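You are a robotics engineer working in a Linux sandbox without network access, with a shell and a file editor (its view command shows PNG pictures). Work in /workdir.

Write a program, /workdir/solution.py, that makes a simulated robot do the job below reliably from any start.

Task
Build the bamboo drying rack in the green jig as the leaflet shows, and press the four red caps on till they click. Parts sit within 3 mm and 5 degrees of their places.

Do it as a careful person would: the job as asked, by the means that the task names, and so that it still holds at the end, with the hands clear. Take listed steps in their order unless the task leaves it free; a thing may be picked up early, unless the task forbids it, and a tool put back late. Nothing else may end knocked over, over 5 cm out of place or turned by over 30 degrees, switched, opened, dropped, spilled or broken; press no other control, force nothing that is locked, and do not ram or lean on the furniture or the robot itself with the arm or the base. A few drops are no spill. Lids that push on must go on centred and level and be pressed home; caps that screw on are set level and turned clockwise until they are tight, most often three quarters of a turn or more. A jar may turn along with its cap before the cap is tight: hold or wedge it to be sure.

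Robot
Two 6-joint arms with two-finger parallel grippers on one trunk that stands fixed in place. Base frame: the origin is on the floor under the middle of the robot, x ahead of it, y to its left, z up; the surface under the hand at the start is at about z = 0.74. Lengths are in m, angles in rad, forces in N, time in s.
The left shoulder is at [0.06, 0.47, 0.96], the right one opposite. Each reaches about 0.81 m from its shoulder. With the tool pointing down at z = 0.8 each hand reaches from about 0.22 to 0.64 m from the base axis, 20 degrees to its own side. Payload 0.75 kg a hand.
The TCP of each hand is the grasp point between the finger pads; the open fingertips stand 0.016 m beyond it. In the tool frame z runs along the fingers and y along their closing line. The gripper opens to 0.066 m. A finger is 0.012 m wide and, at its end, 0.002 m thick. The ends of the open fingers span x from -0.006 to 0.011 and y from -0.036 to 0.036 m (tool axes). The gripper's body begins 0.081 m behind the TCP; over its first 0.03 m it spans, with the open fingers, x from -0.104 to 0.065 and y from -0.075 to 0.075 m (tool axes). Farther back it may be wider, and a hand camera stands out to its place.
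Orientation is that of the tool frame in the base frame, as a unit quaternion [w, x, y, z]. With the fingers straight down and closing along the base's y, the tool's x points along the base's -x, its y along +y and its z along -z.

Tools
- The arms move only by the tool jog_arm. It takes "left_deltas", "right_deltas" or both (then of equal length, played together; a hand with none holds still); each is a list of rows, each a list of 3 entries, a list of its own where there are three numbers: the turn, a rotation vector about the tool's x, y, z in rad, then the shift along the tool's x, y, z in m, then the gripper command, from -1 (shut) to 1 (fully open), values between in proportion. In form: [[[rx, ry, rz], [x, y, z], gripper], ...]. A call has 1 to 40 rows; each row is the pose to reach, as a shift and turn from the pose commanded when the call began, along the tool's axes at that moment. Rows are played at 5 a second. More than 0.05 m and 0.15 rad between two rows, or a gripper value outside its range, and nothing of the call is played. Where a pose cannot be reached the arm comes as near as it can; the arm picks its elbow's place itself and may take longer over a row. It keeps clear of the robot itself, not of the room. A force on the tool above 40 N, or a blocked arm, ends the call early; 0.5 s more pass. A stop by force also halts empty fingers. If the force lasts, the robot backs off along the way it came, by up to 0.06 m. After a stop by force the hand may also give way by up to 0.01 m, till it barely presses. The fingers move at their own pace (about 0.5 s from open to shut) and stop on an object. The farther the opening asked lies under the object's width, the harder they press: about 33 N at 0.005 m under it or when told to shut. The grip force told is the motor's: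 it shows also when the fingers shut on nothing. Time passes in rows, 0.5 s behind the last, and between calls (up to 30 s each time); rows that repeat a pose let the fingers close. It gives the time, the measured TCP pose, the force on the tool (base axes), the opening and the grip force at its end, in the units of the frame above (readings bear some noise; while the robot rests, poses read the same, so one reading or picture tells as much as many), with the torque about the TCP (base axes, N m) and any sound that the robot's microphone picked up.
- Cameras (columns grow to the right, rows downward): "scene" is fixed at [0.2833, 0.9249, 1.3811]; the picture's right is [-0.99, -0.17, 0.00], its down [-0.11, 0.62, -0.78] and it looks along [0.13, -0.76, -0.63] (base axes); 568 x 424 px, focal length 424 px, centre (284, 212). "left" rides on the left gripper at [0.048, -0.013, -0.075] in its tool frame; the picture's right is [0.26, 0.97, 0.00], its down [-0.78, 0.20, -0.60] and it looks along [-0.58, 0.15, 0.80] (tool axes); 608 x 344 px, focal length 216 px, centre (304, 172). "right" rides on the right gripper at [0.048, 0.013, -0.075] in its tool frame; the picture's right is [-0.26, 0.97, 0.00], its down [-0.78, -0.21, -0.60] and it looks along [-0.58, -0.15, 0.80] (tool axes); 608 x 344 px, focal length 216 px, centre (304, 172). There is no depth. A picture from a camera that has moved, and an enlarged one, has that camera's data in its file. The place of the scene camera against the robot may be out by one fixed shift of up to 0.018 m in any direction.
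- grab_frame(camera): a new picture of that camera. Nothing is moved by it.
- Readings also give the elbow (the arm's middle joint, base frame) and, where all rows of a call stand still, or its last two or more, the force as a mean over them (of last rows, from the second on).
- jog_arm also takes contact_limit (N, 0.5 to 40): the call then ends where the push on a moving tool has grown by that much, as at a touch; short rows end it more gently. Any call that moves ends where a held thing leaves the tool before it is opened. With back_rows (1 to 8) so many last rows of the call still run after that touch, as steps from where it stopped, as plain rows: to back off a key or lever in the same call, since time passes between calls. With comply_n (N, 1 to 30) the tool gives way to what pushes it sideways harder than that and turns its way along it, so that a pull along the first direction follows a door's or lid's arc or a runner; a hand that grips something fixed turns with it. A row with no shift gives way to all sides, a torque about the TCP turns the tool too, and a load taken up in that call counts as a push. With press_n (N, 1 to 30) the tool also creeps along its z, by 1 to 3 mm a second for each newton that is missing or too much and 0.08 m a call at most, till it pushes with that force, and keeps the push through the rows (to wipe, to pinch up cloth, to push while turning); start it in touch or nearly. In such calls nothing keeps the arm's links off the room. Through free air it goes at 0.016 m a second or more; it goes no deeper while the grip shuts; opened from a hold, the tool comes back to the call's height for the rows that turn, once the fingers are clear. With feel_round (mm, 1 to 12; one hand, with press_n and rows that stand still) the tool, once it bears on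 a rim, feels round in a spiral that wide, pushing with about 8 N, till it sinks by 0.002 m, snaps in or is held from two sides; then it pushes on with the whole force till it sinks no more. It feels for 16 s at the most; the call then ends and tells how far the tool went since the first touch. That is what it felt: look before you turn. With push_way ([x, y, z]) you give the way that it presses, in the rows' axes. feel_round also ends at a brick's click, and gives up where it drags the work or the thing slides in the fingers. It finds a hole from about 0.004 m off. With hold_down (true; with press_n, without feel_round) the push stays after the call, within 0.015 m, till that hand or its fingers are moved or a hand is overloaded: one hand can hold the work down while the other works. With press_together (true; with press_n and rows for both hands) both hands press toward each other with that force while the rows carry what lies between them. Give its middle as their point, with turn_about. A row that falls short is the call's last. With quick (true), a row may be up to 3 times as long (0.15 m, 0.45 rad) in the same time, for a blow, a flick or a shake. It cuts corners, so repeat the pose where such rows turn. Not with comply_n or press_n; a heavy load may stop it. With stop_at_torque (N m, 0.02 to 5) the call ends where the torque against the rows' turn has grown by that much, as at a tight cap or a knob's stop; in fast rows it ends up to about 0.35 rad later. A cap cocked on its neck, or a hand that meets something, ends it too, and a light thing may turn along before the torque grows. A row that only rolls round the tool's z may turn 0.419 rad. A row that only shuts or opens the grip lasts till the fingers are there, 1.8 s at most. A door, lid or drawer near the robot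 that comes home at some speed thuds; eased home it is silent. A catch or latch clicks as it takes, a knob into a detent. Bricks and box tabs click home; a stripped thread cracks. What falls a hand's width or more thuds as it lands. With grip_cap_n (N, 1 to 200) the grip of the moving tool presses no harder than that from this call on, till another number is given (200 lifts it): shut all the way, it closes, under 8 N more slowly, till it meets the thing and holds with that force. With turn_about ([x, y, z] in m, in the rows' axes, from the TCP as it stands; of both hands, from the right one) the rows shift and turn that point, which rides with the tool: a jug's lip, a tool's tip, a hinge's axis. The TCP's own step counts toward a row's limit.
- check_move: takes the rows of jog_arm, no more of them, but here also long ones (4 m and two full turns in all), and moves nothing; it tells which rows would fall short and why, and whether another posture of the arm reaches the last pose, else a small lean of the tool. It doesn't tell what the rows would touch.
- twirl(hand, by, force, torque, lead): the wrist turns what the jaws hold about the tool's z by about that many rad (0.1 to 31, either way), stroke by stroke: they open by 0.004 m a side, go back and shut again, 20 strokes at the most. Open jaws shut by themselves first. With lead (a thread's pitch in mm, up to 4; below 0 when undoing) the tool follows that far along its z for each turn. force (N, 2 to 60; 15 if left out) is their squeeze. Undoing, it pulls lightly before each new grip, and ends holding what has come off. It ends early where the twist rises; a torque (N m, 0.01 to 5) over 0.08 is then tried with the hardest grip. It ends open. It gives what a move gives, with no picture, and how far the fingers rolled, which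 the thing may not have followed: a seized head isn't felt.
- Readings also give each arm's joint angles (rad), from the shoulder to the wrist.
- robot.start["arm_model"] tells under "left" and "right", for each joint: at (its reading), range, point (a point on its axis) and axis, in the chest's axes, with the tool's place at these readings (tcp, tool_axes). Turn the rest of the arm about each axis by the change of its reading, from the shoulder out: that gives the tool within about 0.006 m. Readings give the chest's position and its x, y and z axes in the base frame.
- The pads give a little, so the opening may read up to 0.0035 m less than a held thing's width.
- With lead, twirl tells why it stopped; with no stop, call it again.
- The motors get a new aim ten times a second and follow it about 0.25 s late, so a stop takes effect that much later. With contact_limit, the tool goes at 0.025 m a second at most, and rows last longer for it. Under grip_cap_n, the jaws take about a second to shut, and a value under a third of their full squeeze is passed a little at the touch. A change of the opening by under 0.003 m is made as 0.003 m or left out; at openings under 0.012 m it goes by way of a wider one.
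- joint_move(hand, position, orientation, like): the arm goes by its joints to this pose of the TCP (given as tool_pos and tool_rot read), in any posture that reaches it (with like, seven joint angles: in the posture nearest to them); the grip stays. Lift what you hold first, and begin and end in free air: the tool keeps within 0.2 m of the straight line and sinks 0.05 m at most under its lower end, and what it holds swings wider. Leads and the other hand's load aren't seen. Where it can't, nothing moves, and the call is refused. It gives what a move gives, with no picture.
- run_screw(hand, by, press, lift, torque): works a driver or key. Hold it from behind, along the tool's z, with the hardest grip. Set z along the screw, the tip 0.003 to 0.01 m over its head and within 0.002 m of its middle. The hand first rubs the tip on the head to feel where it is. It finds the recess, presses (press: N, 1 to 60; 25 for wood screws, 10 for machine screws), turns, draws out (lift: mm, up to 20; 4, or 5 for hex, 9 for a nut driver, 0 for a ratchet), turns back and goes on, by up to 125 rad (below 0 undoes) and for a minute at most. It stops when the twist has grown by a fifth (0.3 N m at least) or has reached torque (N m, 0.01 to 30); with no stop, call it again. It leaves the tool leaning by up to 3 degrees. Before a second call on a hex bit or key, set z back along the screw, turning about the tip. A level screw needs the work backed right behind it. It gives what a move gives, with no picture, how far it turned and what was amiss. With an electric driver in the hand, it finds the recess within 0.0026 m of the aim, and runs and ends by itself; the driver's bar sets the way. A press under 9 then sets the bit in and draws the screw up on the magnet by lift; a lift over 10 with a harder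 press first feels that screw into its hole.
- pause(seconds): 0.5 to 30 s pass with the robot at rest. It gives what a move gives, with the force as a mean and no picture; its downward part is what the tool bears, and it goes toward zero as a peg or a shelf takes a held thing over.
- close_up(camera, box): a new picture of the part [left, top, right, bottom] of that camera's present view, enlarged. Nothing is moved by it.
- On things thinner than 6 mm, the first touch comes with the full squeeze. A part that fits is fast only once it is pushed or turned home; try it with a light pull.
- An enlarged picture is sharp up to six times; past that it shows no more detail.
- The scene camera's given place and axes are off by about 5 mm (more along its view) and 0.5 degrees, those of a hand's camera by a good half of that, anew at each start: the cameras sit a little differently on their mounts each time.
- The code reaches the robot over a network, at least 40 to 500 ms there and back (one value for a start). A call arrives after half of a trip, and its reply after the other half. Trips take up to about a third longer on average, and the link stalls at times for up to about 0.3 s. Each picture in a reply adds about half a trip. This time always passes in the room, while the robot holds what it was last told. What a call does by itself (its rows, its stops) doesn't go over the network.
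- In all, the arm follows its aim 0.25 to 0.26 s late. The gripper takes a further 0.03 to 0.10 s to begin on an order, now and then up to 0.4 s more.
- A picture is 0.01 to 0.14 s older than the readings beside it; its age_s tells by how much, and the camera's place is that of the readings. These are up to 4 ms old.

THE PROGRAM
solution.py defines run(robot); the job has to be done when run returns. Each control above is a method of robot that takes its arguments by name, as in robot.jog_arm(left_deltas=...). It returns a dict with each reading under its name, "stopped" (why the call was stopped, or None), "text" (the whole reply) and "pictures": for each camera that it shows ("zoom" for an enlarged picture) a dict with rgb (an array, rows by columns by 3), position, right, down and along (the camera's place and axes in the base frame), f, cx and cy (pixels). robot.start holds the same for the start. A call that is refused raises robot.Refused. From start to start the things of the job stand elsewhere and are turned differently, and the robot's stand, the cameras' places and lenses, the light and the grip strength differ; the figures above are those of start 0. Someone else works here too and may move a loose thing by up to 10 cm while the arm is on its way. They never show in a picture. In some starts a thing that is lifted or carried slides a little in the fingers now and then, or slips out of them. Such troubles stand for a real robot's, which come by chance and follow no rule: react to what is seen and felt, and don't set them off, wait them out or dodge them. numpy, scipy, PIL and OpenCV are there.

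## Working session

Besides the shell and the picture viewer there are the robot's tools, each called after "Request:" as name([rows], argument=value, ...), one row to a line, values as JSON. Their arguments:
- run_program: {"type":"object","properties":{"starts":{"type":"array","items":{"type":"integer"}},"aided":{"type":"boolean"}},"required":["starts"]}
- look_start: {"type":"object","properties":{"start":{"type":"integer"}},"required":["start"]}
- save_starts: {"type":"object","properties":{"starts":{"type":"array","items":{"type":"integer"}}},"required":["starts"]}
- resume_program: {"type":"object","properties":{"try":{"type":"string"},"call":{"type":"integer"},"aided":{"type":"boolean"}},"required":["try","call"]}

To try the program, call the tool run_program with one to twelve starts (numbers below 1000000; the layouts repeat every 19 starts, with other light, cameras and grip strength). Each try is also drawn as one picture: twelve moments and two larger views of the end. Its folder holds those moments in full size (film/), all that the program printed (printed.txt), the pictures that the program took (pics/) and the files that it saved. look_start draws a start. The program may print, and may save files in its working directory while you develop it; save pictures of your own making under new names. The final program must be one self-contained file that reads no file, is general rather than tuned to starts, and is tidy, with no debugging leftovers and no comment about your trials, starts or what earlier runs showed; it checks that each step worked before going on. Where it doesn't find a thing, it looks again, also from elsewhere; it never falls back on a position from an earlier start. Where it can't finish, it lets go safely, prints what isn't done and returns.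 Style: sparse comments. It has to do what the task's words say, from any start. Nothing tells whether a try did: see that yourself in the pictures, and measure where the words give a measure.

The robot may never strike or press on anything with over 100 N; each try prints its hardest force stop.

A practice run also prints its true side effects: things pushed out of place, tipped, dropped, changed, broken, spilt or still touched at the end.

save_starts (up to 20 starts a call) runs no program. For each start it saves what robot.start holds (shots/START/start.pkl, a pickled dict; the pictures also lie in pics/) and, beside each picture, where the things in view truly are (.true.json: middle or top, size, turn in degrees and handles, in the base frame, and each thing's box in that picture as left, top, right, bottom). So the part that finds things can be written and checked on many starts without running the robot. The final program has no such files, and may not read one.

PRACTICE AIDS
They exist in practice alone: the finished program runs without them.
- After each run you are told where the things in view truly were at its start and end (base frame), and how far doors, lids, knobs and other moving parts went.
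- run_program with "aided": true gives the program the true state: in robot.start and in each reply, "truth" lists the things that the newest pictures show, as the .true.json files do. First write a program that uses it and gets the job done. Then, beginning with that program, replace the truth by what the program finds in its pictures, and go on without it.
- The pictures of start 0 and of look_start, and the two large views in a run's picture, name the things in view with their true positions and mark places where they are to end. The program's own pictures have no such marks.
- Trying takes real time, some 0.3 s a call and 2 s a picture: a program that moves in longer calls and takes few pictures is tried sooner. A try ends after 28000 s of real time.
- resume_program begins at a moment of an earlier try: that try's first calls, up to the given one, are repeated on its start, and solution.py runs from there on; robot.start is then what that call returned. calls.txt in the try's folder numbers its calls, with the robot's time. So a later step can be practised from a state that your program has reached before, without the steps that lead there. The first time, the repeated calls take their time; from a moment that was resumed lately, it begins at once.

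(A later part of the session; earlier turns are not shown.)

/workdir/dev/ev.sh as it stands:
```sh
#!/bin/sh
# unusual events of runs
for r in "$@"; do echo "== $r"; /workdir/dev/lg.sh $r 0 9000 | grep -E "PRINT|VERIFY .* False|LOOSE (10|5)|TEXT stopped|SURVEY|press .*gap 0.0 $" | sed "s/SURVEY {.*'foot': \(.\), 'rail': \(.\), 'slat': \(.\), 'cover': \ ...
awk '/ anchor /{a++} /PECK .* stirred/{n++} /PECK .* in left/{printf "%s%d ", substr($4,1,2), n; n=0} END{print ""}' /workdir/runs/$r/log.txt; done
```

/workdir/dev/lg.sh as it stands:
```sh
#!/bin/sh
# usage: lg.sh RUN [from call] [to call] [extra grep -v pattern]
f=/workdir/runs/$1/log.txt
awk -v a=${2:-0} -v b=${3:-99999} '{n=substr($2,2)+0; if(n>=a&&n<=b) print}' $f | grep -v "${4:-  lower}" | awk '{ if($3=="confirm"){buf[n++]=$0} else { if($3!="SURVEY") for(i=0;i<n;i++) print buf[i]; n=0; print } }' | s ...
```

Request:
run_program(starts=[1072,86,1074,104,1119,148,151,137], aided=true)

```text
start 1072: the program ran to its end; ended at 1782 s after 1077 calls; force stops 0; side effects: none; picture: runs/053_start1072/film.png
truly, at the start (base frame, m): dowelled foot middle [0.629, 0.348, 0.767], turned 4.0 degrees; notched rail middle [0.469, 0.52, 0.748], turned 6.0 degrees; green cover strip middle [0.433, 0.648, 0.756], turned 1.0 degrees; dowelled foot middle [0.578, 0.003, 0.767], turned 28.0 degrees; notched rail middle [0.46, 0.574, 0.748], turned 0.0 degrees; green cover strip middle [0.469, 0.726, 0.75], turned 0.0 degrees; bamboo slat middle [0.405, 0.108, 0.756], turned 0.0 degrees; bamboo slat middle [0.405, 0.054, 0.756], turned 0.0 degrees; bamboo slat middle [0.405, 0.0, 0.756], turned 0.0 degrees; bamboo slat middle [0.391, -0.055, 0.756], turned 7.0 degrees; bamboo slat middle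 [0.405, -0.108, 0.756], turned 0.0 degrees; dowel cap middle [0.404, 0.146, 0.749], turned 91.0 degrees; dowel cap middle [0.634, 0.17, 0.749], turned -1.0 degrees; dowel cap middle [0.323, -0.163, 0.749], turned 75.0 degrees; dowel cap middle [0.548, -0.171, 0.749], turned 88.0 degrees; red cracker pack middle [0.36, -0.225, 0.75], turned -2.0 degrees
truly, at the end (base frame, m): dowelled foot middle [0.41, 0.193, 0.779], turned 90.0 degrees; notched rail middle [0.335, 0.316, 0.778], turned -90.0 degrees; green cover strip middle [0.485, 0.315, 0.79], turned -90.0 degrees; dowelled foot middle [0.409, 0.437, 0.779], turned 90.0 degrees; notched rail middle [0.485, 0.315, 0.778], turned -90.0 degrees; green cover strip middle [0.334, 0.316, 0.79], turned -90.0 degrees; bamboo slat middle [0.409, 0.399, 0.782], turned 0.0 degrees; bamboo slat middle [0.409, 0.357, 0.782], turned 0.0 degrees; bamboo slat middle [0.41, 0.315, 0.782], turned 0.0 degrees; bamboo slat middle [0.41, 0.273, 0.782], turned 0.0 degrees; bamboo slat middle [0.41, 0.231, 0.782], turned 0.0 degrees; dowel cap middle [0.484, 0.437, 0.803], turned 168.0 degrees; dowel cap middle [0.334, 0.437, 0.803], turned 77.0 degrees; dowel cap middle [0.485, 0.193, 0.803], turned 59.0 degrees; dowel cap middle [0.335, 0.194, 0.803], turned 64.0 degrees; noodle cracker box right front ear middle [0.324, -0.466, 0.741], turned to -0.0 degrees (shut 90.0, open 0.0)
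truly, parts that move: noodle cracker box right front ear turns from 90 (shut) to 0 (open) degrees: -0 at the start, -0 to -0 on the way, -0 at the end; noodle cracker box right side turns from 90 (shut) to 0 (open) degrees: 0 at the start, 0 to 0 on the way, 0 at the end
382 Trouble: a rail has been moved.
1782 The rack is built.
cpu 120

start 86: the program ran to its end; ended at 1650 s after 1189 calls; force stops 0; side effects: none; picture: runs/053_start86/film.png
truly, at the start (base frame, m): dowelled foot middle [0.449, 0.424, 0.767], turned 99.0 degrees; notched rail middle [0.412, 0.361, 0.748], turned 1.0 degrees; green cover strip middle [0.466, 0.493, 0.756], turned 4.0 degrees; dowelled foot middle [0.564, -0.044, 0.767], turned -8.0 degrees; notched rail middle [0.638, 0.348, 0.748], turned 89.0 degrees; green cover strip middle [0.412, 0.581, 0.751], turned 8.0 degrees; bamboo slat middle [0.422, -0.057, 0.756], turned 0.0 degrees; bamboo slat middle [0.405, -0.096, 0.756], turned 0.0 degrees; bamboo slat middle [0.388, -0.153, 0.756], turned 2.0 degrees; bamboo slat middle [0.41, -0.205, 0.756], turned -5.0 degrees; bamboo slat middle [0.417, -0.298, 0.751], turned -7.0 degrees; dowel cap middle [0.382, -0.015, 0.749], turned 179.0 degrees; dowel cap middle [0.57, -0.191, 0.749], turned -26.0 degrees; dowel cap middle [0.619, -0.12, 0.749], turned -156.0 degrees; dowel cap middle [0.627, -0.227, 0.749], turned -23.0 degrees; red cracker pack middle [0.36, -0.375, 0.75], turned -2.0 degrees
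truly, at the end (base frame, m): dowelled foot middle [0.41, 0.042, 0.779], turned 90.0 degrees; notched rail middle [0.484, 0.164, 0.778], turned -90.0 degrees; green cover strip middle [0.485, 0.164, 0.79], turned -90.0 degrees; dowelled foot middle [0.409, 0.287, 0.779], turned 90.0 degrees; notched rail middle [0.334, 0.164, 0.778], turned 90.0 degrees; green cover strip middle [0.335, 0.164, 0.79], turned -90.0 degrees; bamboo slat middle [0.408, 0.248, 0.782], turned 0.0 degrees; bamboo slat middle [0.41, 0.206, 0.782], turned 0.0 degrees; bamboo slat middle [0.409, 0.165, 0.782], turned 0.0 degrees; bamboo slat middle [0.409, 0.123, 0.782], turned 0.0 degrees; bamboo slat middle [0.408, 0.081, 0.782], turned 0.0 degrees; dowel cap middle [0.484, 0.287, 0.803], turned -138.0 degrees; dowel cap middle [0.335, 0.042, 0.803], turned 19.0 degrees; dowel cap middle [0.334, 0.286, 0.803], turned -98.0 degrees; dowel cap middle [0.485, 0.042, 0.803], turned -26.0 degrees; yellow cracker pack middle [0.36, -0.465, 0.75], turned 2.0 degrees
1650 The rack is built.
cpu 123

start 1074: the program ran to its end; ended at 1629 s after 1162 calls; force stops 0; side effects: none; picture: runs/053_start1074/film.png
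truly, at the start (base frame, m): dowelled foot middle [0.449, 0.424, 0.767], turned 99.0 degrees; notched rail middle [0.412, 0.361, 0.748], turned 1.0 degrees; green cover strip middle [0.466, 0.493, 0.756], turned 4.0 degrees; dowelled foot middle [0.564, -0.044, 0.767], turned -8.0 degrees; notched rail middle [0.638, 0.348, 0.748], turned 89.0 degrees; green cover strip middle [0.412, 0.581, 0.751], turned 8.0 degrees; bamboo slat middle [0.422, -0.057, 0.756], turned 0.0 degrees; bamboo slat middle [0.405, -0.096, 0.756], turned 0.0 degrees; bamboo slat middle [0.388, -0.153, 0.756], turned 2.0 degrees; bamboo slat middle [0.41, -0.205, 0.756], turned -5.0 degrees; bamboo slat middle [0.417, -0.298, 0.751], turned -7.0 degrees; dowel cap middle [0.382, -0.015, 0.749], turned 179.0 degrees; dowel cap middle [0.57, -0.191, 0.749], turned -26.0 degrees; dowel cap middle [0.619, -0.12, 0.749], turned -156.0 degrees; dowel cap middle [0.627, -0.227, 0.749], turned -23.0 degrees; red cracker pack middle [0.36, -0.375, 0.75], turned -2.0 degrees
truly, at the end (base frame, m): dowelled foot middle [0.409, 0.042, 0.779], turned 90.0 degrees; notched rail middle [0.483, 0.164, 0.778], turned -90.0 degrees; green cover strip middle [0.484, 0.164, 0.79], turned -90.0 degrees; dowelled foot middle [0.409, 0.287, 0.779], turned 90.0 degrees; notched rail middle [0.335, 0.165, 0.778], turned 90.0 degrees; green cover strip middle [0.335, 0.164, 0.79], turned -90.0 degrees; bamboo slat middle [0.409, 0.248, 0.782], turned 0.0 degrees; bamboo slat middle [0.41, 0.206, 0.782], turned 0.0 degrees; bamboo slat middle [0.41, 0.165, 0.782], turned 0.0 degrees; bamboo slat middle [0.409, 0.123, 0.782], turned 0.0 degrees; bamboo slat middle [0.408, 0.08, 0.782], turned 0.0 degrees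; dowel cap middle [0.484, 0.287, 0.803], turned -151.0 degrees; dowel cap middle [0.334, 0.287, 0.803], turned 23.0 degrees; dowel cap middle [0.334, 0.042, 0.803], turned -113.0 degrees; dowel cap middle [0.484, 0.042, 0.803], turned 9.0 degrees; yellow cracker pack middle [0.36, -0.465, 0.75], turned 2.0 degrees
1260 Trouble: a cap has been moved.
1629 The rack is built.
cpu 123

start 104: the program ran to its end; ended at 1914 s after 1365 calls; force stops 0; side effects: none; picture: runs/053_start104/film.png
truly, at the start (base frame, m): dowelled foot middle [0.618, 0.14, 0.767], turned 21.0 degrees; notched rail middle [0.494, 0.33, 0.748], turned -1.0 degrees; green cover strip middle [0.435, 0.437, 0.756], turned 0.0 degrees; dowelled foot middle [0.618, -0.098, 0.767], turned 18.0 degrees; notched rail middle [0.453, 0.39, 0.748], turned 3.0 degrees; green cover strip middle [0.436, 0.485, 0.756], turned 4.0 degrees; bamboo slat middle [0.385, -0.09, 0.756], turned -1.0 degrees; bamboo slat middle [0.408, -0.146, 0.756], turned 1.0 degrees; bamboo slat middle [0.408, -0.201, 0.756], turned 1.0 degrees; bamboo slat middle [0.403, -0.254, 0.756], turned 4.0 degrees; bamboo slat middle [0.463, -0.307, 0.756], turned 4.0 degrees; dowel cap middle [0.666, -0.322, 0.749], turned -45.0 degrees; dowel cap middle [0.543, 0.113, 0.749], turned 81.0 degrees; dowel cap middle [0.544, -0.225, 0.749], turned 40.0 degrees; dowel cap middle [0.626, -0.261, 0.749], turned 19.0 degrees; red cracker pack middle [0.36, -0.425, 0.75], turned -2.0 degrees
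truly, at the end (base frame, m): dowelled foot middle [0.409, -0.008, 0.779], turned 90.0 degrees; notched rail middle [0.335, 0.114, 0.778], turned -90.0 degrees; green cover strip middle [0.334, 0.114, 0.79], turned -90.0 degrees; dowelled foot middle [0.409, 0.237, 0.779], turned 90.0 degrees; notched rail middle [0.484, 0.114, 0.778], turned -90.0 degrees; green cover strip middle [0.484, 0.114, 0.79], turned -90.0 degrees; bamboo slat middle [0.41, 0.198, 0.782], turned 0.0 degrees; bamboo slat middle [0.41, 0.156, 0.782], turned 0.0 degrees; bamboo slat middle [0.41, 0.114, 0.782], turned 0.0 degrees; bamboo slat middle [0.409, 0.072, 0.782], turned 180.0 degrees; bamboo slat middle [0.41, 0.03, 0.782], turned 180.0 degrees; dowel cap middle [0.334, -0.008, 0.803], turned 7.0 degrees; dowel cap middle [0.484, 0.237, 0.803], turned 51.0 degrees; dowel cap middle [0.334, 0.237, 0.803], turned 159.0 degrees; dowel cap middle [0.484, -0.008, 0.803], turned 65.0 degrees; yellow cracker pack middle [0.36, -0.515, 0.75], turned 2.0 degrees
633 Trouble: the right arm stopped.
733 Trouble: the right arm stopped.
1914 The rack is built.
cpu 135

start 1119: the program ran to its end; ended at 1720 s after 1044 calls; force stops 0; side effects: none; picture: runs/053_start1119/film.png
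truly, at the start (base frame, m): dowelled foot middle [0.618, 0.421, 0.767], turned -4.0 degrees; notched rail middle [0.439, 0.5, 0.748], turned -2.0 degrees; green cover strip middle [0.436, 0.643, 0.756], turned 1.0 degrees; dowelled foot middle [0.626, 0.146, 0.767], turned 1.0 degrees; notched rail middle [0.461, 0.576, 0.748], turned -6.0 degrees; green cover strip middle [0.468, 0.703, 0.756], turned 0.0 degrees; bamboo slat middle [0.405, 0.116, 0.756], turned 8.0 degrees; bamboo slat middle [0.414, 0.053, 0.756], turned -6.0 degrees; bamboo slat middle [0.463, -0.003, 0.756], turned 2.0 degrees; bamboo slat middle [0.397, -0.062, 0.756], turned -4.0 degrees; bamboo slat middle [0.384, -0.12, 0.756], turned -1.0 degrees; dowel cap middle [0.535, -0.161, 0.749], turned 58.0 degrees; dowel cap middle [0.596, -0.185, 0.749], turned 82.0 degrees; dowel cap middle [0.596, -0.032, 0.749], turned -26.0 degrees; dowel cap middle [0.554, 0.166, 0.749], turned 157.0 degrees; red cracker pack middle [0.36, -0.225, 0.75], turned -2.0 degrees
truly, at the end (base frame, m): dowelled foot middle [0.409, 0.192, 0.779], turned 90.0 degrees; notched rail middle [0.485, 0.314, 0.778], turned -90.0 degrees; green cover strip middle [0.485, 0.314, 0.79], turned -90.0 degrees; dowelled foot middle [0.409, 0.436, 0.779], turned -90.0 degrees; notched rail middle [0.334, 0.314, 0.778], turned -90.0 degrees; green cover strip middle [0.334, 0.314, 0.79], turned -90.0 degrees; bamboo slat middle [0.41, 0.397, 0.782], turned 0.0 degrees; bamboo slat middle [0.409, 0.356, 0.782], turned 0.0 degrees; bamboo slat middle [0.409, 0.314, 0.782], turned 0.0 degrees; bamboo slat middle [0.409, 0.272, 0.782], turned 0.0 degrees; bamboo slat middle [0.41, 0.23, 0.782], turned 0.0 degrees; dowel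 cap middle [0.484, 0.192, 0.803], turned 85.0 degrees; dowel cap middle [0.334, 0.192, 0.803], turned 179.0 degrees; dowel cap middle [0.334, 0.436, 0.803], turned 41.0 degrees; dowel cap middle [0.484, 0.436, 0.803], turned -163.0 degrees; noodle cracker box right front ear middle [0.324, -0.466, 0.741], turned to -0.0 degrees (shut 90.0, open 0.0)
truly, parts that move: noodle cracker box right front ear turns from 90 (shut) to 0 (open) degrees: -0 at the start, -0 to -0 on the way, -0 at the end
1720 The rack is built.
cpu 112

start 148: the program ran to its end; ended at 1925 s after 1065 calls; force stops 0; side effects: none; picture: runs/053_start148/film.png
truly, at the start (base frame, m): dowelled foot middle [0.603, 0.366, 0.767], turned 162.0 degrees; notched rail middle [0.441, 0.52, 0.748], turned 6.0 degrees; green cover strip middle [0.436, 0.641, 0.756], turned -3.0 degrees; dowelled foot middle [0.607, 0.035, 0.767], turned -5.0 degrees; notched rail middle [0.458, 0.588, 0.748], turned 1.0 degrees; green cover strip middle [0.44, 0.727, 0.75], turned 0.0 degrees; bamboo slat middle [0.398, 0.113, 0.756], turned -5.0 degrees; bamboo slat middle [0.415, 0.051, 0.756], turned 0.0 degrees; bamboo slat middle [0.413, 0.003, 0.756], turned 2.0 degrees; bamboo slat middle [0.408, -0.065, 0.756], turned 2.0 degrees; bamboo slat middle [0.379, -0.125, 0.756], turned -6.0 degrees; dowel cap middle [0.557, 0.132, 0.749], turned 35.0 degrees; dowel cap middle [0.513, -0.167, 0.749], turned 14.0 degrees; dowel cap middle [0.707, 0.145, 0.749], turned 84.0 degrees; dowel cap middle [0.546, 0.054, 0.749], turned -53.0 degrees; red cracker pack middle [0.36, -0.225, 0.75], turned -2.0 degrees
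truly, at the end (base frame, m): dowelled foot middle [0.41, 0.192, 0.779], turned 90.0 degrees; notched rail middle [0.485, 0.314, 0.778], turned -90.0 degrees; green cover strip middle [0.485, 0.314, 0.79], turned -90.0 degrees; dowelled foot middle [0.409, 0.436, 0.779], turned -90.0 degrees; notched rail middle [0.335, 0.314, 0.778], turned -90.0 degrees; green cover strip middle [0.336, 0.314, 0.79], turned -90.0 degrees; bamboo slat middle [0.41, 0.399, 0.782], turned 0.0 degrees; bamboo slat middle [0.41, 0.357, 0.782], turned 0.0 degrees; bamboo slat middle [0.411, 0.315, 0.782], turned 0.0 degrees; bamboo slat middle [0.41, 0.272, 0.782], turned 0.0 degrees; bamboo slat middle [0.411, 0.23, 0.782], turned 0.0 degrees; dowel cap middle [0.484, 0.436, 0.803], turned 69.0 degrees; dowel cap middle [0.335, 0.192, 0.803], turned 3.0 degrees; dowel cap middle [0.485, 0.192, 0.803], turned 146.0 degrees; dowel cap middle [0.334, 0.436, 0.803], turned 40.0 degrees; noodle cracker box right front ear middle [0.324, -0.466, 0.741], turned to -0.0 degrees (shut 90.0, open 0.0)
truly, parts that move: noodle cracker box right front ear turns from 90 (shut) to 0 (open) degrees: -0 at the start, -0 to -0 on the way, -0 at the end; noodle cracker box front wall turns from 90 (shut) to 0 (open) degrees: -0 at the start, -0 to -0 on the way, -0 at the end
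217 Trouble: a cap is out of reach.
1924 The rack is built.
cpu 119

start 151: the program ran to its end; ended at 2007 s after 1030 calls; force stops 0; side effects: none; picture: runs/053_start151/film.png
truly, at the start (base frame, m): dowelled foot middle [0.679, 0.225, 0.767], turned -9.0 degrees; notched rail middle [0.456, 0.362, 0.748], turned -5.0 degrees; green cover strip middle [0.483, 0.47, 0.756], turned -4.0 degrees; dowelled foot middle [0.609, -0.056, 0.767], turned -4.0 degrees; notched rail middle [0.48, 0.417, 0.748], turned -1.0 degrees; green cover strip middle [0.511, 0.584, 0.744], turned -6.0 degrees; bamboo slat middle [0.439, -0.039, 0.756], turned -6.0 degrees; bamboo slat middle [0.441, -0.092, 0.756], turned 2.0 degrees; bamboo slat middle [0.449, -0.15, 0.756], turned 2.0 degrees; bamboo slat middle [0.479, -0.203, 0.756], turned 0.0 degrees; bamboo slat middle [0.469, -0.267, 0.756], turned 1.0 degrees; dowel cap middle [0.653, 0.089, 0.749], turned 77.0 degrees; dowel cap middle [0.63, -0.321, 0.749], turned -67.0 degrees; dowel cap middle [0.639, -0.372, 0.749], turned -104.0 degrees; dowel cap middle [0.716, -0.19, 0.749], turned -35.0 degrees; red cracker pack middle [0.41, -0.375, 0.75], turned -2.0 degrees
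truly, at the end (base frame, m): dowelled foot middle [0.459, 0.288, 0.779], turned 90.0 degrees; notched rail middle [0.534, 0.166, 0.778], turned -90.0 degrees; green cover strip middle [0.483, 0.47, 0.756], turned -4.0 degrees; dowelled foot middle [0.459, 0.044, 0.779], turned 90.0 degrees; notched rail middle [0.549, 0.433, 0.748], turned -4.0 degrees; green cover strip middle [0.511, 0.584, 0.744], turned -6.0 degrees; bamboo slat middle [0.439, -0.039, 0.756], turned -6.0 degrees; bamboo slat middle [0.441, -0.092, 0.756], turned 2.0 degrees; bamboo slat middle [0.449, -0.15, 0.756], turned 2.0 degrees; bamboo slat middle [0.479, -0.203, 0.756], turned 0.0 degrees; bamboo slat middle [0.469, -0.267, 0.756], turned 1.0 degrees; dowel cap middle [0.607, 0.228, 0.749], turned 131.0 degrees; dowel cap middle [0.63, -0.321, 0.749], turned -67.0 degrees; dowel cap middle [0.639, -0.372, 0.749], turned -104.0 degrees; dowel cap middle [0.716, -0.19, 0.749], turned -35.0 degrees; yellow cracker pack middle [0.41, -0.465, 0.75], turned 2.0 degrees
truly, parts that move: noodle cracker box inner wall turns from 90 (shut) to 0 (open) degrees: -0 at the start, -0 to -0 on the way, -0 at the end
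470 Trouble: a rail has been moved.
682 Trouble: a rail is out of reach.
802 Trouble: a rail is out of reach.
922 Trouble: a rail is out of reach.
1042 Trouble: a rail is out of reach.
1161 Trouble: a rail is out of reach.
1278 Trouble: a rail is out of reach.
1400 Trouble: a rail is out of reach.
1520 Trouble: a rail is out of reach.
1638 Trouble: a rail is out of reach.
1759 Trouble: a rail is out of reach.
1877 Trouble: a rail is out of reach.
1998 Trouble: a rail is out of reach.
1998 Stopped: a rail could not be seated.
2007 Not in place: rail, slat, slat, slat, slat, slat, cover, cover, cap, cap, cap, cap.
cpu 289

start 137: the program ran to its end; ended at 1240 s after 907 calls; force stops 0; side effects: none; picture: runs/053_start137/film.png
truly, at the start (base frame, m): dowelled foot middle [0.622, 0.372, 0.767], turned -3.0 degrees; notched rail middle [0.477, 0.518, 0.748], turned 7.0 degrees; green cover strip middle [0.469, 0.644, 0.756], turned 0.0 degrees; dowelled foot middle [0.602, 0.133, 0.767], turned 6.0 degrees; notched rail middle [0.447, 0.585, 0.748], turned -1.0 degrees; green cover strip middle [0.435, 0.693, 0.756], turned 0.0 degrees; bamboo slat middle [0.397, 0.1, 0.756], turned -1.0 degrees; bamboo slat middle [0.38, 0.057, 0.756], turned 0.0 degrees; bamboo slat middle [0.421, 0.005, 0.756], turned -5.0 degrees; bamboo slat middle [0.387, -0.063, 0.756], turned -2.0 degrees; bamboo slat middle [0.397, -0.124, 0.756], turned 2.0 degrees; dowel cap middle [0.533, 0.082, 0.749], turned -139.0 degrees; dowel cap middle [0.583, -0.139, 0.749], turned -25.0 degrees; dowel cap middle [0.561, 0.295, 0.749], turned -66.0 degrees; dowel cap middle [0.602, -0.017, 0.749], turned 176.0 degrees; red cracker pack middle [0.36, -0.225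, 0.75], turned -2.0 degrees
truly, at the end (base frame, m): dowelled foot middle [0.409, 0.192, 0.779], turned 90.0 degrees; notched rail middle [0.484, 0.314, 0.778], turned -90.0 degrees; green cover strip middle [0.484, 0.314, 0.79], turned -90.0 degrees; dowelled foot middle [0.409, 0.436, 0.779], turned -90.0 degrees; notched rail middle [0.335, 0.314, 0.778], turned -90.0 degrees; green cover strip middle [0.335, 0.314, 0.79], turned -90.0 degrees; bamboo slat middle [0.409, 0.398, 0.782], turned 0.0 degrees; bamboo slat middle [0.41, 0.356, 0.782], turned 0.0 degrees; bamboo slat middle [0.41, 0.314, 0.782], turned 0.0 degrees; bamboo slat middle [0.41, 0.272, 0.782], turned 0.0 degrees; bamboo slat middle [0.409, 0.23, 0.782], turned 0.0 degrees; dowel cap middle [0.334, 0.437, 0.803], turned -64.0 degrees; dowel cap middle [0.334, 0.192, 0.803], turned 47.0 degrees; dowel cap middle [0.484, 0.436, 0.803], turned -25.0 degrees; dowel cap middle [0.484, 0.192, 0.803], turned 143.0 degrees; noodle cracker box right front ear middle [0.324, -0.466, 0.741], turned to -0.0 degrees (shut 90.0, open 0.0)
truly, parts that move: noodle cracker box right front ear turns from 90 (shut) to 0 (open) degrees: -0 at the start, -0 to -0 on the way, -0 at the end; noodle cracker box front wall turns from 90 (shut) to 0 (open) degrees: -0 at the start, -0 to -0 on the way, -0 at the end
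1035 Trouble: a cap has been moved.
1240 The rack is built.
cpu 104
```

```bash
cd /workdir; dev/ev.sh 053_start{1072,86,1074,104,1119,148,137}; grep -h tips runs/053*/log.txt | cut -c1-70; dev/lg.sh 053_start151 0 520 | grep -E "WAY|PRINT|SURVEY|confirm rail|VERIFY" | head -30
```

```text
== 053_start1072
#81 SURVEY 22524 | #213 PRINT Trouble: a rail has been moved. | #252 SURVEY 02524 | #1077 PRINT The rack is built. | 
ra14 ra2 sl2 sl1 sl1 sl2 sl2 co1 co14 ca3 ca2 ca1 ca1 
== 053_start86
#79 SURVEY 22524 | #1164 VERIFY slat False [-1.7 -0.5 0. ] yaw -0.1 | #1176 VERIFY slat False [-1.8 -1. 0.3] yaw -0.0 | #1189 PRINT The rack is built. | 
ra1 ra2 sl2 sl2 sl1 sl1 sl1 co1 co15 ca2 ca4 ca1 ca1 
== 053_start1074
#77 SURVEY 22524 | #904 PRINT Trouble: a cap has been moved. | #938 SURVEY 00003 | #1149 VERIFY slat False [-1.6 -0.7 0.2] yaw 0.1 | #1162 PRINT The rack is built. | 
ra1 ra1 sl2 sl1 sl1 sl1 sl5 co1 co1 ca2 ca4 ca1 ca1 
== 053_start104
#79 SURVEY 22524 | #144 LOOSE 5 fit 155 [0.7 -0.9 0.3] share 0.90 n 159 | #456 TEXT stopped in row 7 (right hand): the held thing left the tool;  | #456 PRINT Trouble: the right arm stopped. | #492 SURVEY 00324 | #513 TEXT stopped in row 5 (right hand): the held thing left the tool;  | #513 PRINT Trouble: the right arm stopped. | #550 SURVEY 00324 | #728 VERIFY slat False [5.1 -0.6 0.1] yaw 179.9 | #810 VERIFY cover False [0.8 2.9 9.6] yaw 178.5 | #857 VERIFY cover False [0.3 1.5 10.7] yaw 179.1 | #908 VERIFY cover False [0.7 0.4 11.7] yaw 179.4 | #976 VERIFY cover False [0.7 1.3 11.5] yaw 179.2 | #1247 press [-1. 1.1 1.6] lag 1.6 F [-2.6 1.8 2.3] gap 0.0  | #1365 PRINT The rack is built. | 
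ra1 ra1 sl1 sl1 sl1 sl1 sl1 co3 co2 co6 co13 co2 co2 ca4 ca6 ca2 ca2 
== 053_start1119
#84 SURVEY 22524 | #1000 LOOSE 10 fit 598 [1.3 0.1 -0.4] share 0.88 n 22 | #1044 PRINT The rack is built. | 
ra1 ra2 sl1 sl2 sl2 sl1 sl1 co2 co9 ca2 ca2 ca1 ca1 
== 053_start148
#83 SURVEY 22524 | #95 PRINT Trouble: a cap is out of reach. | #1065 PRINT The rack is built. | 
ra2 ra1 ra2 sl6 sl2 sl2 sl3 sl1 co1 co1 ca3 ca3 ca2 ca1 
== 053_start137
#80 SURVEY 22524 | #758 PRINT Trouble: a cap has been moved. | #795 SURVEY 00002 | #907 PRINT The rack is built. | 
ra1 ra3 sl2 sl1 sl2 sl2 sl1 co1 co1 ca1 ca4 ca2 ca2 
  84.2 #52 tips [ 0.2 -0.8  0.1] 324 0.15
  84.2 #52 tips [1.2 2.6 1.5] 348 0.11
  99.7 #52 tips [-1.2 -0.8  0.3] 336 0.07
  99.7 #52 tips [ 2.  -1.1 -2.5] 320 0.06
  82.4 #52 tips [-1.3  0.3 -0.9] 353 0.13
  82.4 #52 tips [ 3.1  0.5 -1.3] 343 0.08
  99.4 #52 tips [-0.1  0.6  1.2] 335 0.07
  99.4 #52 tips [ 0.9  4.4 -0.2] 312 0.10
  84.1 #52 tips [-0.1  0.1 -0.3] 334 0.05
  84.1 #52 tips [-0.2  0.6 -0. ] 342 0.12
 112.8 #52 tips [-0.6 -0.9 -0.6] 332 0.09
 112.8 #52 tips [ 0.2  0.3 -3.1] 332 0.11
  89.6 #52 tips [ 0.7  0.2 -1.2] 352 0.09
  89.6 #52 tips [-0.7  3.1  0.1] 335 0.11
  83.6 #52 tips [-1.4 -0.4 -0.2] 354 0.06
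  83.6 #52 tips [ 3.4  1.  -0. ] 349 0.06
#84 confirm rail fit 63 [471.8 418. 741.8] yaw -0.2 roll 0.1 pitch 0.0 share 0.96 shown 1.00 colour 0.82
#84 confirm rail fit 64 [448. 363.1 740.8] yaw -4.5 roll -0.0 pitch 0.0 share 0.94 shown 1.00 colour 0.77
#84 SURVEY {'foot': 2, 'rail': 2, 'slat': 5, 'cover': 2, 'cap': 4}
#99 WAY relay cap [647.8 90. 739.4] yaw 7.6 roll 0.0 pitch 0.0 left cost 4.6 lean 40 at [-2.9 2.9 22.4] open 0.033 -> [597.8 230. 739.8] yaw 60.0 roll 0.0 pitch 0.0
#137 WAY relay foot [605.4 -54. 738.5] yaw 86.5 roll -4.0 pitch -0.1 right cost 2.3 lean 35 at [-75.3 1. 41.7] open 0.044 -> [404.1 116.4 751.8] yaw 120.6 roll 0.0 pitch 
#176 WAY direct foot [399.3 114.9 751.2] yaw 119.6 roll -0.4 pitch 0.1 left cost 0.6 lean 15 at [0.2 -0. 20.5] open 0.044 -> [454.8 44.9 751.8] yaw -179.4 roll 0.0 pitch 
#215 VERIFY foot True [-0.6 0.6 -0.1] yaw -179.9 roll -0.0 pitch -0.0
#219 WAY relay foot [673.1 227. 740. ] yaw 81.3 roll 0.4 pitch -0.0 left cost 1.4 lean 30 at [75. 0.4 41.9] open 0.044 -> [453.4 191.9 751.8] yaw 105.6 roll 0.0 pitch 0.0
#257 WAY direct foot [452.7 192.9 751.4] yaw 105.7 roll 0.3 pitch -0.1 left cost 0.0 lean 0 at [-3. 0. 19.] open 0.044 -> [452.5 288.9 751.8] yaw -179.4 roll 0.0 pitch 0.
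#297 VERIFY foot True [0.7 -0. -0. ] yaw 179.8 roll 0.0 pitch 0.0
#301 confirm rail fit 274 [472.9 418.2 740.9] yaw -0.2 roll -0.1 pitch 0.1 share 0.93 shown 1.00 colour 0.80
#301 WAY direct rail [472.9 418.2 740.9] yaw -0.2 roll -0.1 pitch 0.1 left cost 0.3 lean 10 at [-20.1 0. 20.1] open 0.044 -> [528.7 167.9 769.8] yaw -89.8 roll 0.0 pitch 
#303 PRINT Trouble: a rail has been moved.
#312 VERIFY foot True [-1. 0.7 -0. ] yaw -180.0 roll -0.0 pitch -0.0
#312 VERIFY foot True [0.2 0.2 -0.1] yaw 179.9 roll -0.0 pitch -0.0
#343 confirm rail fit 323 [528.8 173.8 772.3] yaw 91.8 roll -0.0 pitch 0.0 share 0.04 shown 0.95 colour 0.01
#343 confirm rail fit 331 [540.9 434.3 740.4] yaw -3.8 roll 0.1 pitch 0.3 share 0.99 shown 1.00 colour 0.93
#343 confirm rail fit 332 [448.1 363.1 741.3] yaw -4.5 roll -0.0 pitch 0.0 share 0.95 shown 1.00 colour 0.79
#343 SURVEY {'foot': 0, 'rail': 2, 'slat': 5, 'cover': 2, 'cap': 4}
#348 confirm rail fit 349 [448.1 363.7 740.7] yaw -4.5 roll -0.0 pitch 0.0 share 0.92 shown 1.00 colour 0.83
#348 WAY direct rail [448.1 363.7 740.7] yaw -4.5 roll -0.0 pitch 0.0 left cost 0.3 lean 10 at [-20.1 0. 20.1] open 0.044 -> [528.3 168. 769.8] yaw -89.7 roll 0.0 pitch 0
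#422 confirm rail fit 373 [527.3 168.7 770.1] yaw -89.4 roll 0.2 pitch -0.0 share 0.90 shown 0.97 colour 0.75
#422 VERIFY rail True [1. 1.3 0.2] yaw -180.0 roll 0.0 pitch -0.0
#426 confirm rail fit 383 [542.6 433.9 741. ] yaw -3.8 roll 0.2 pitch 0.2 share 0.95 shown 1.00 colour 0.81
#435 PRINT Trouble: a rail is out of reach.
#444 confirm rail fit 391 [527.6 169.1 769.9] yaw -89.6 roll 0.4 pitch 0.2 share 0.95 shown 0.93 colour 0.94
#444 VERIFY rail True [1.4 1. 0. ] yaw 179.9 roll 0.1 pitch 0.0
#475 confirm rail fit 393 [382.8 168.1 769.9] yaw 90.6 roll 0.1 pitch 0.0 share 0.04 shown 0.95 colour 0.00
#475 confirm rail fit 401 [540.8 434.2 740.2] yaw -3.8 roll 0.1 pitch 0.2 share 0.99 shown 1.00 colour 0.93
#475 SURVEY {'foot': 0, 'rail': 1, 'slat': 5, 'cover': 2, 'cap': 4}
```

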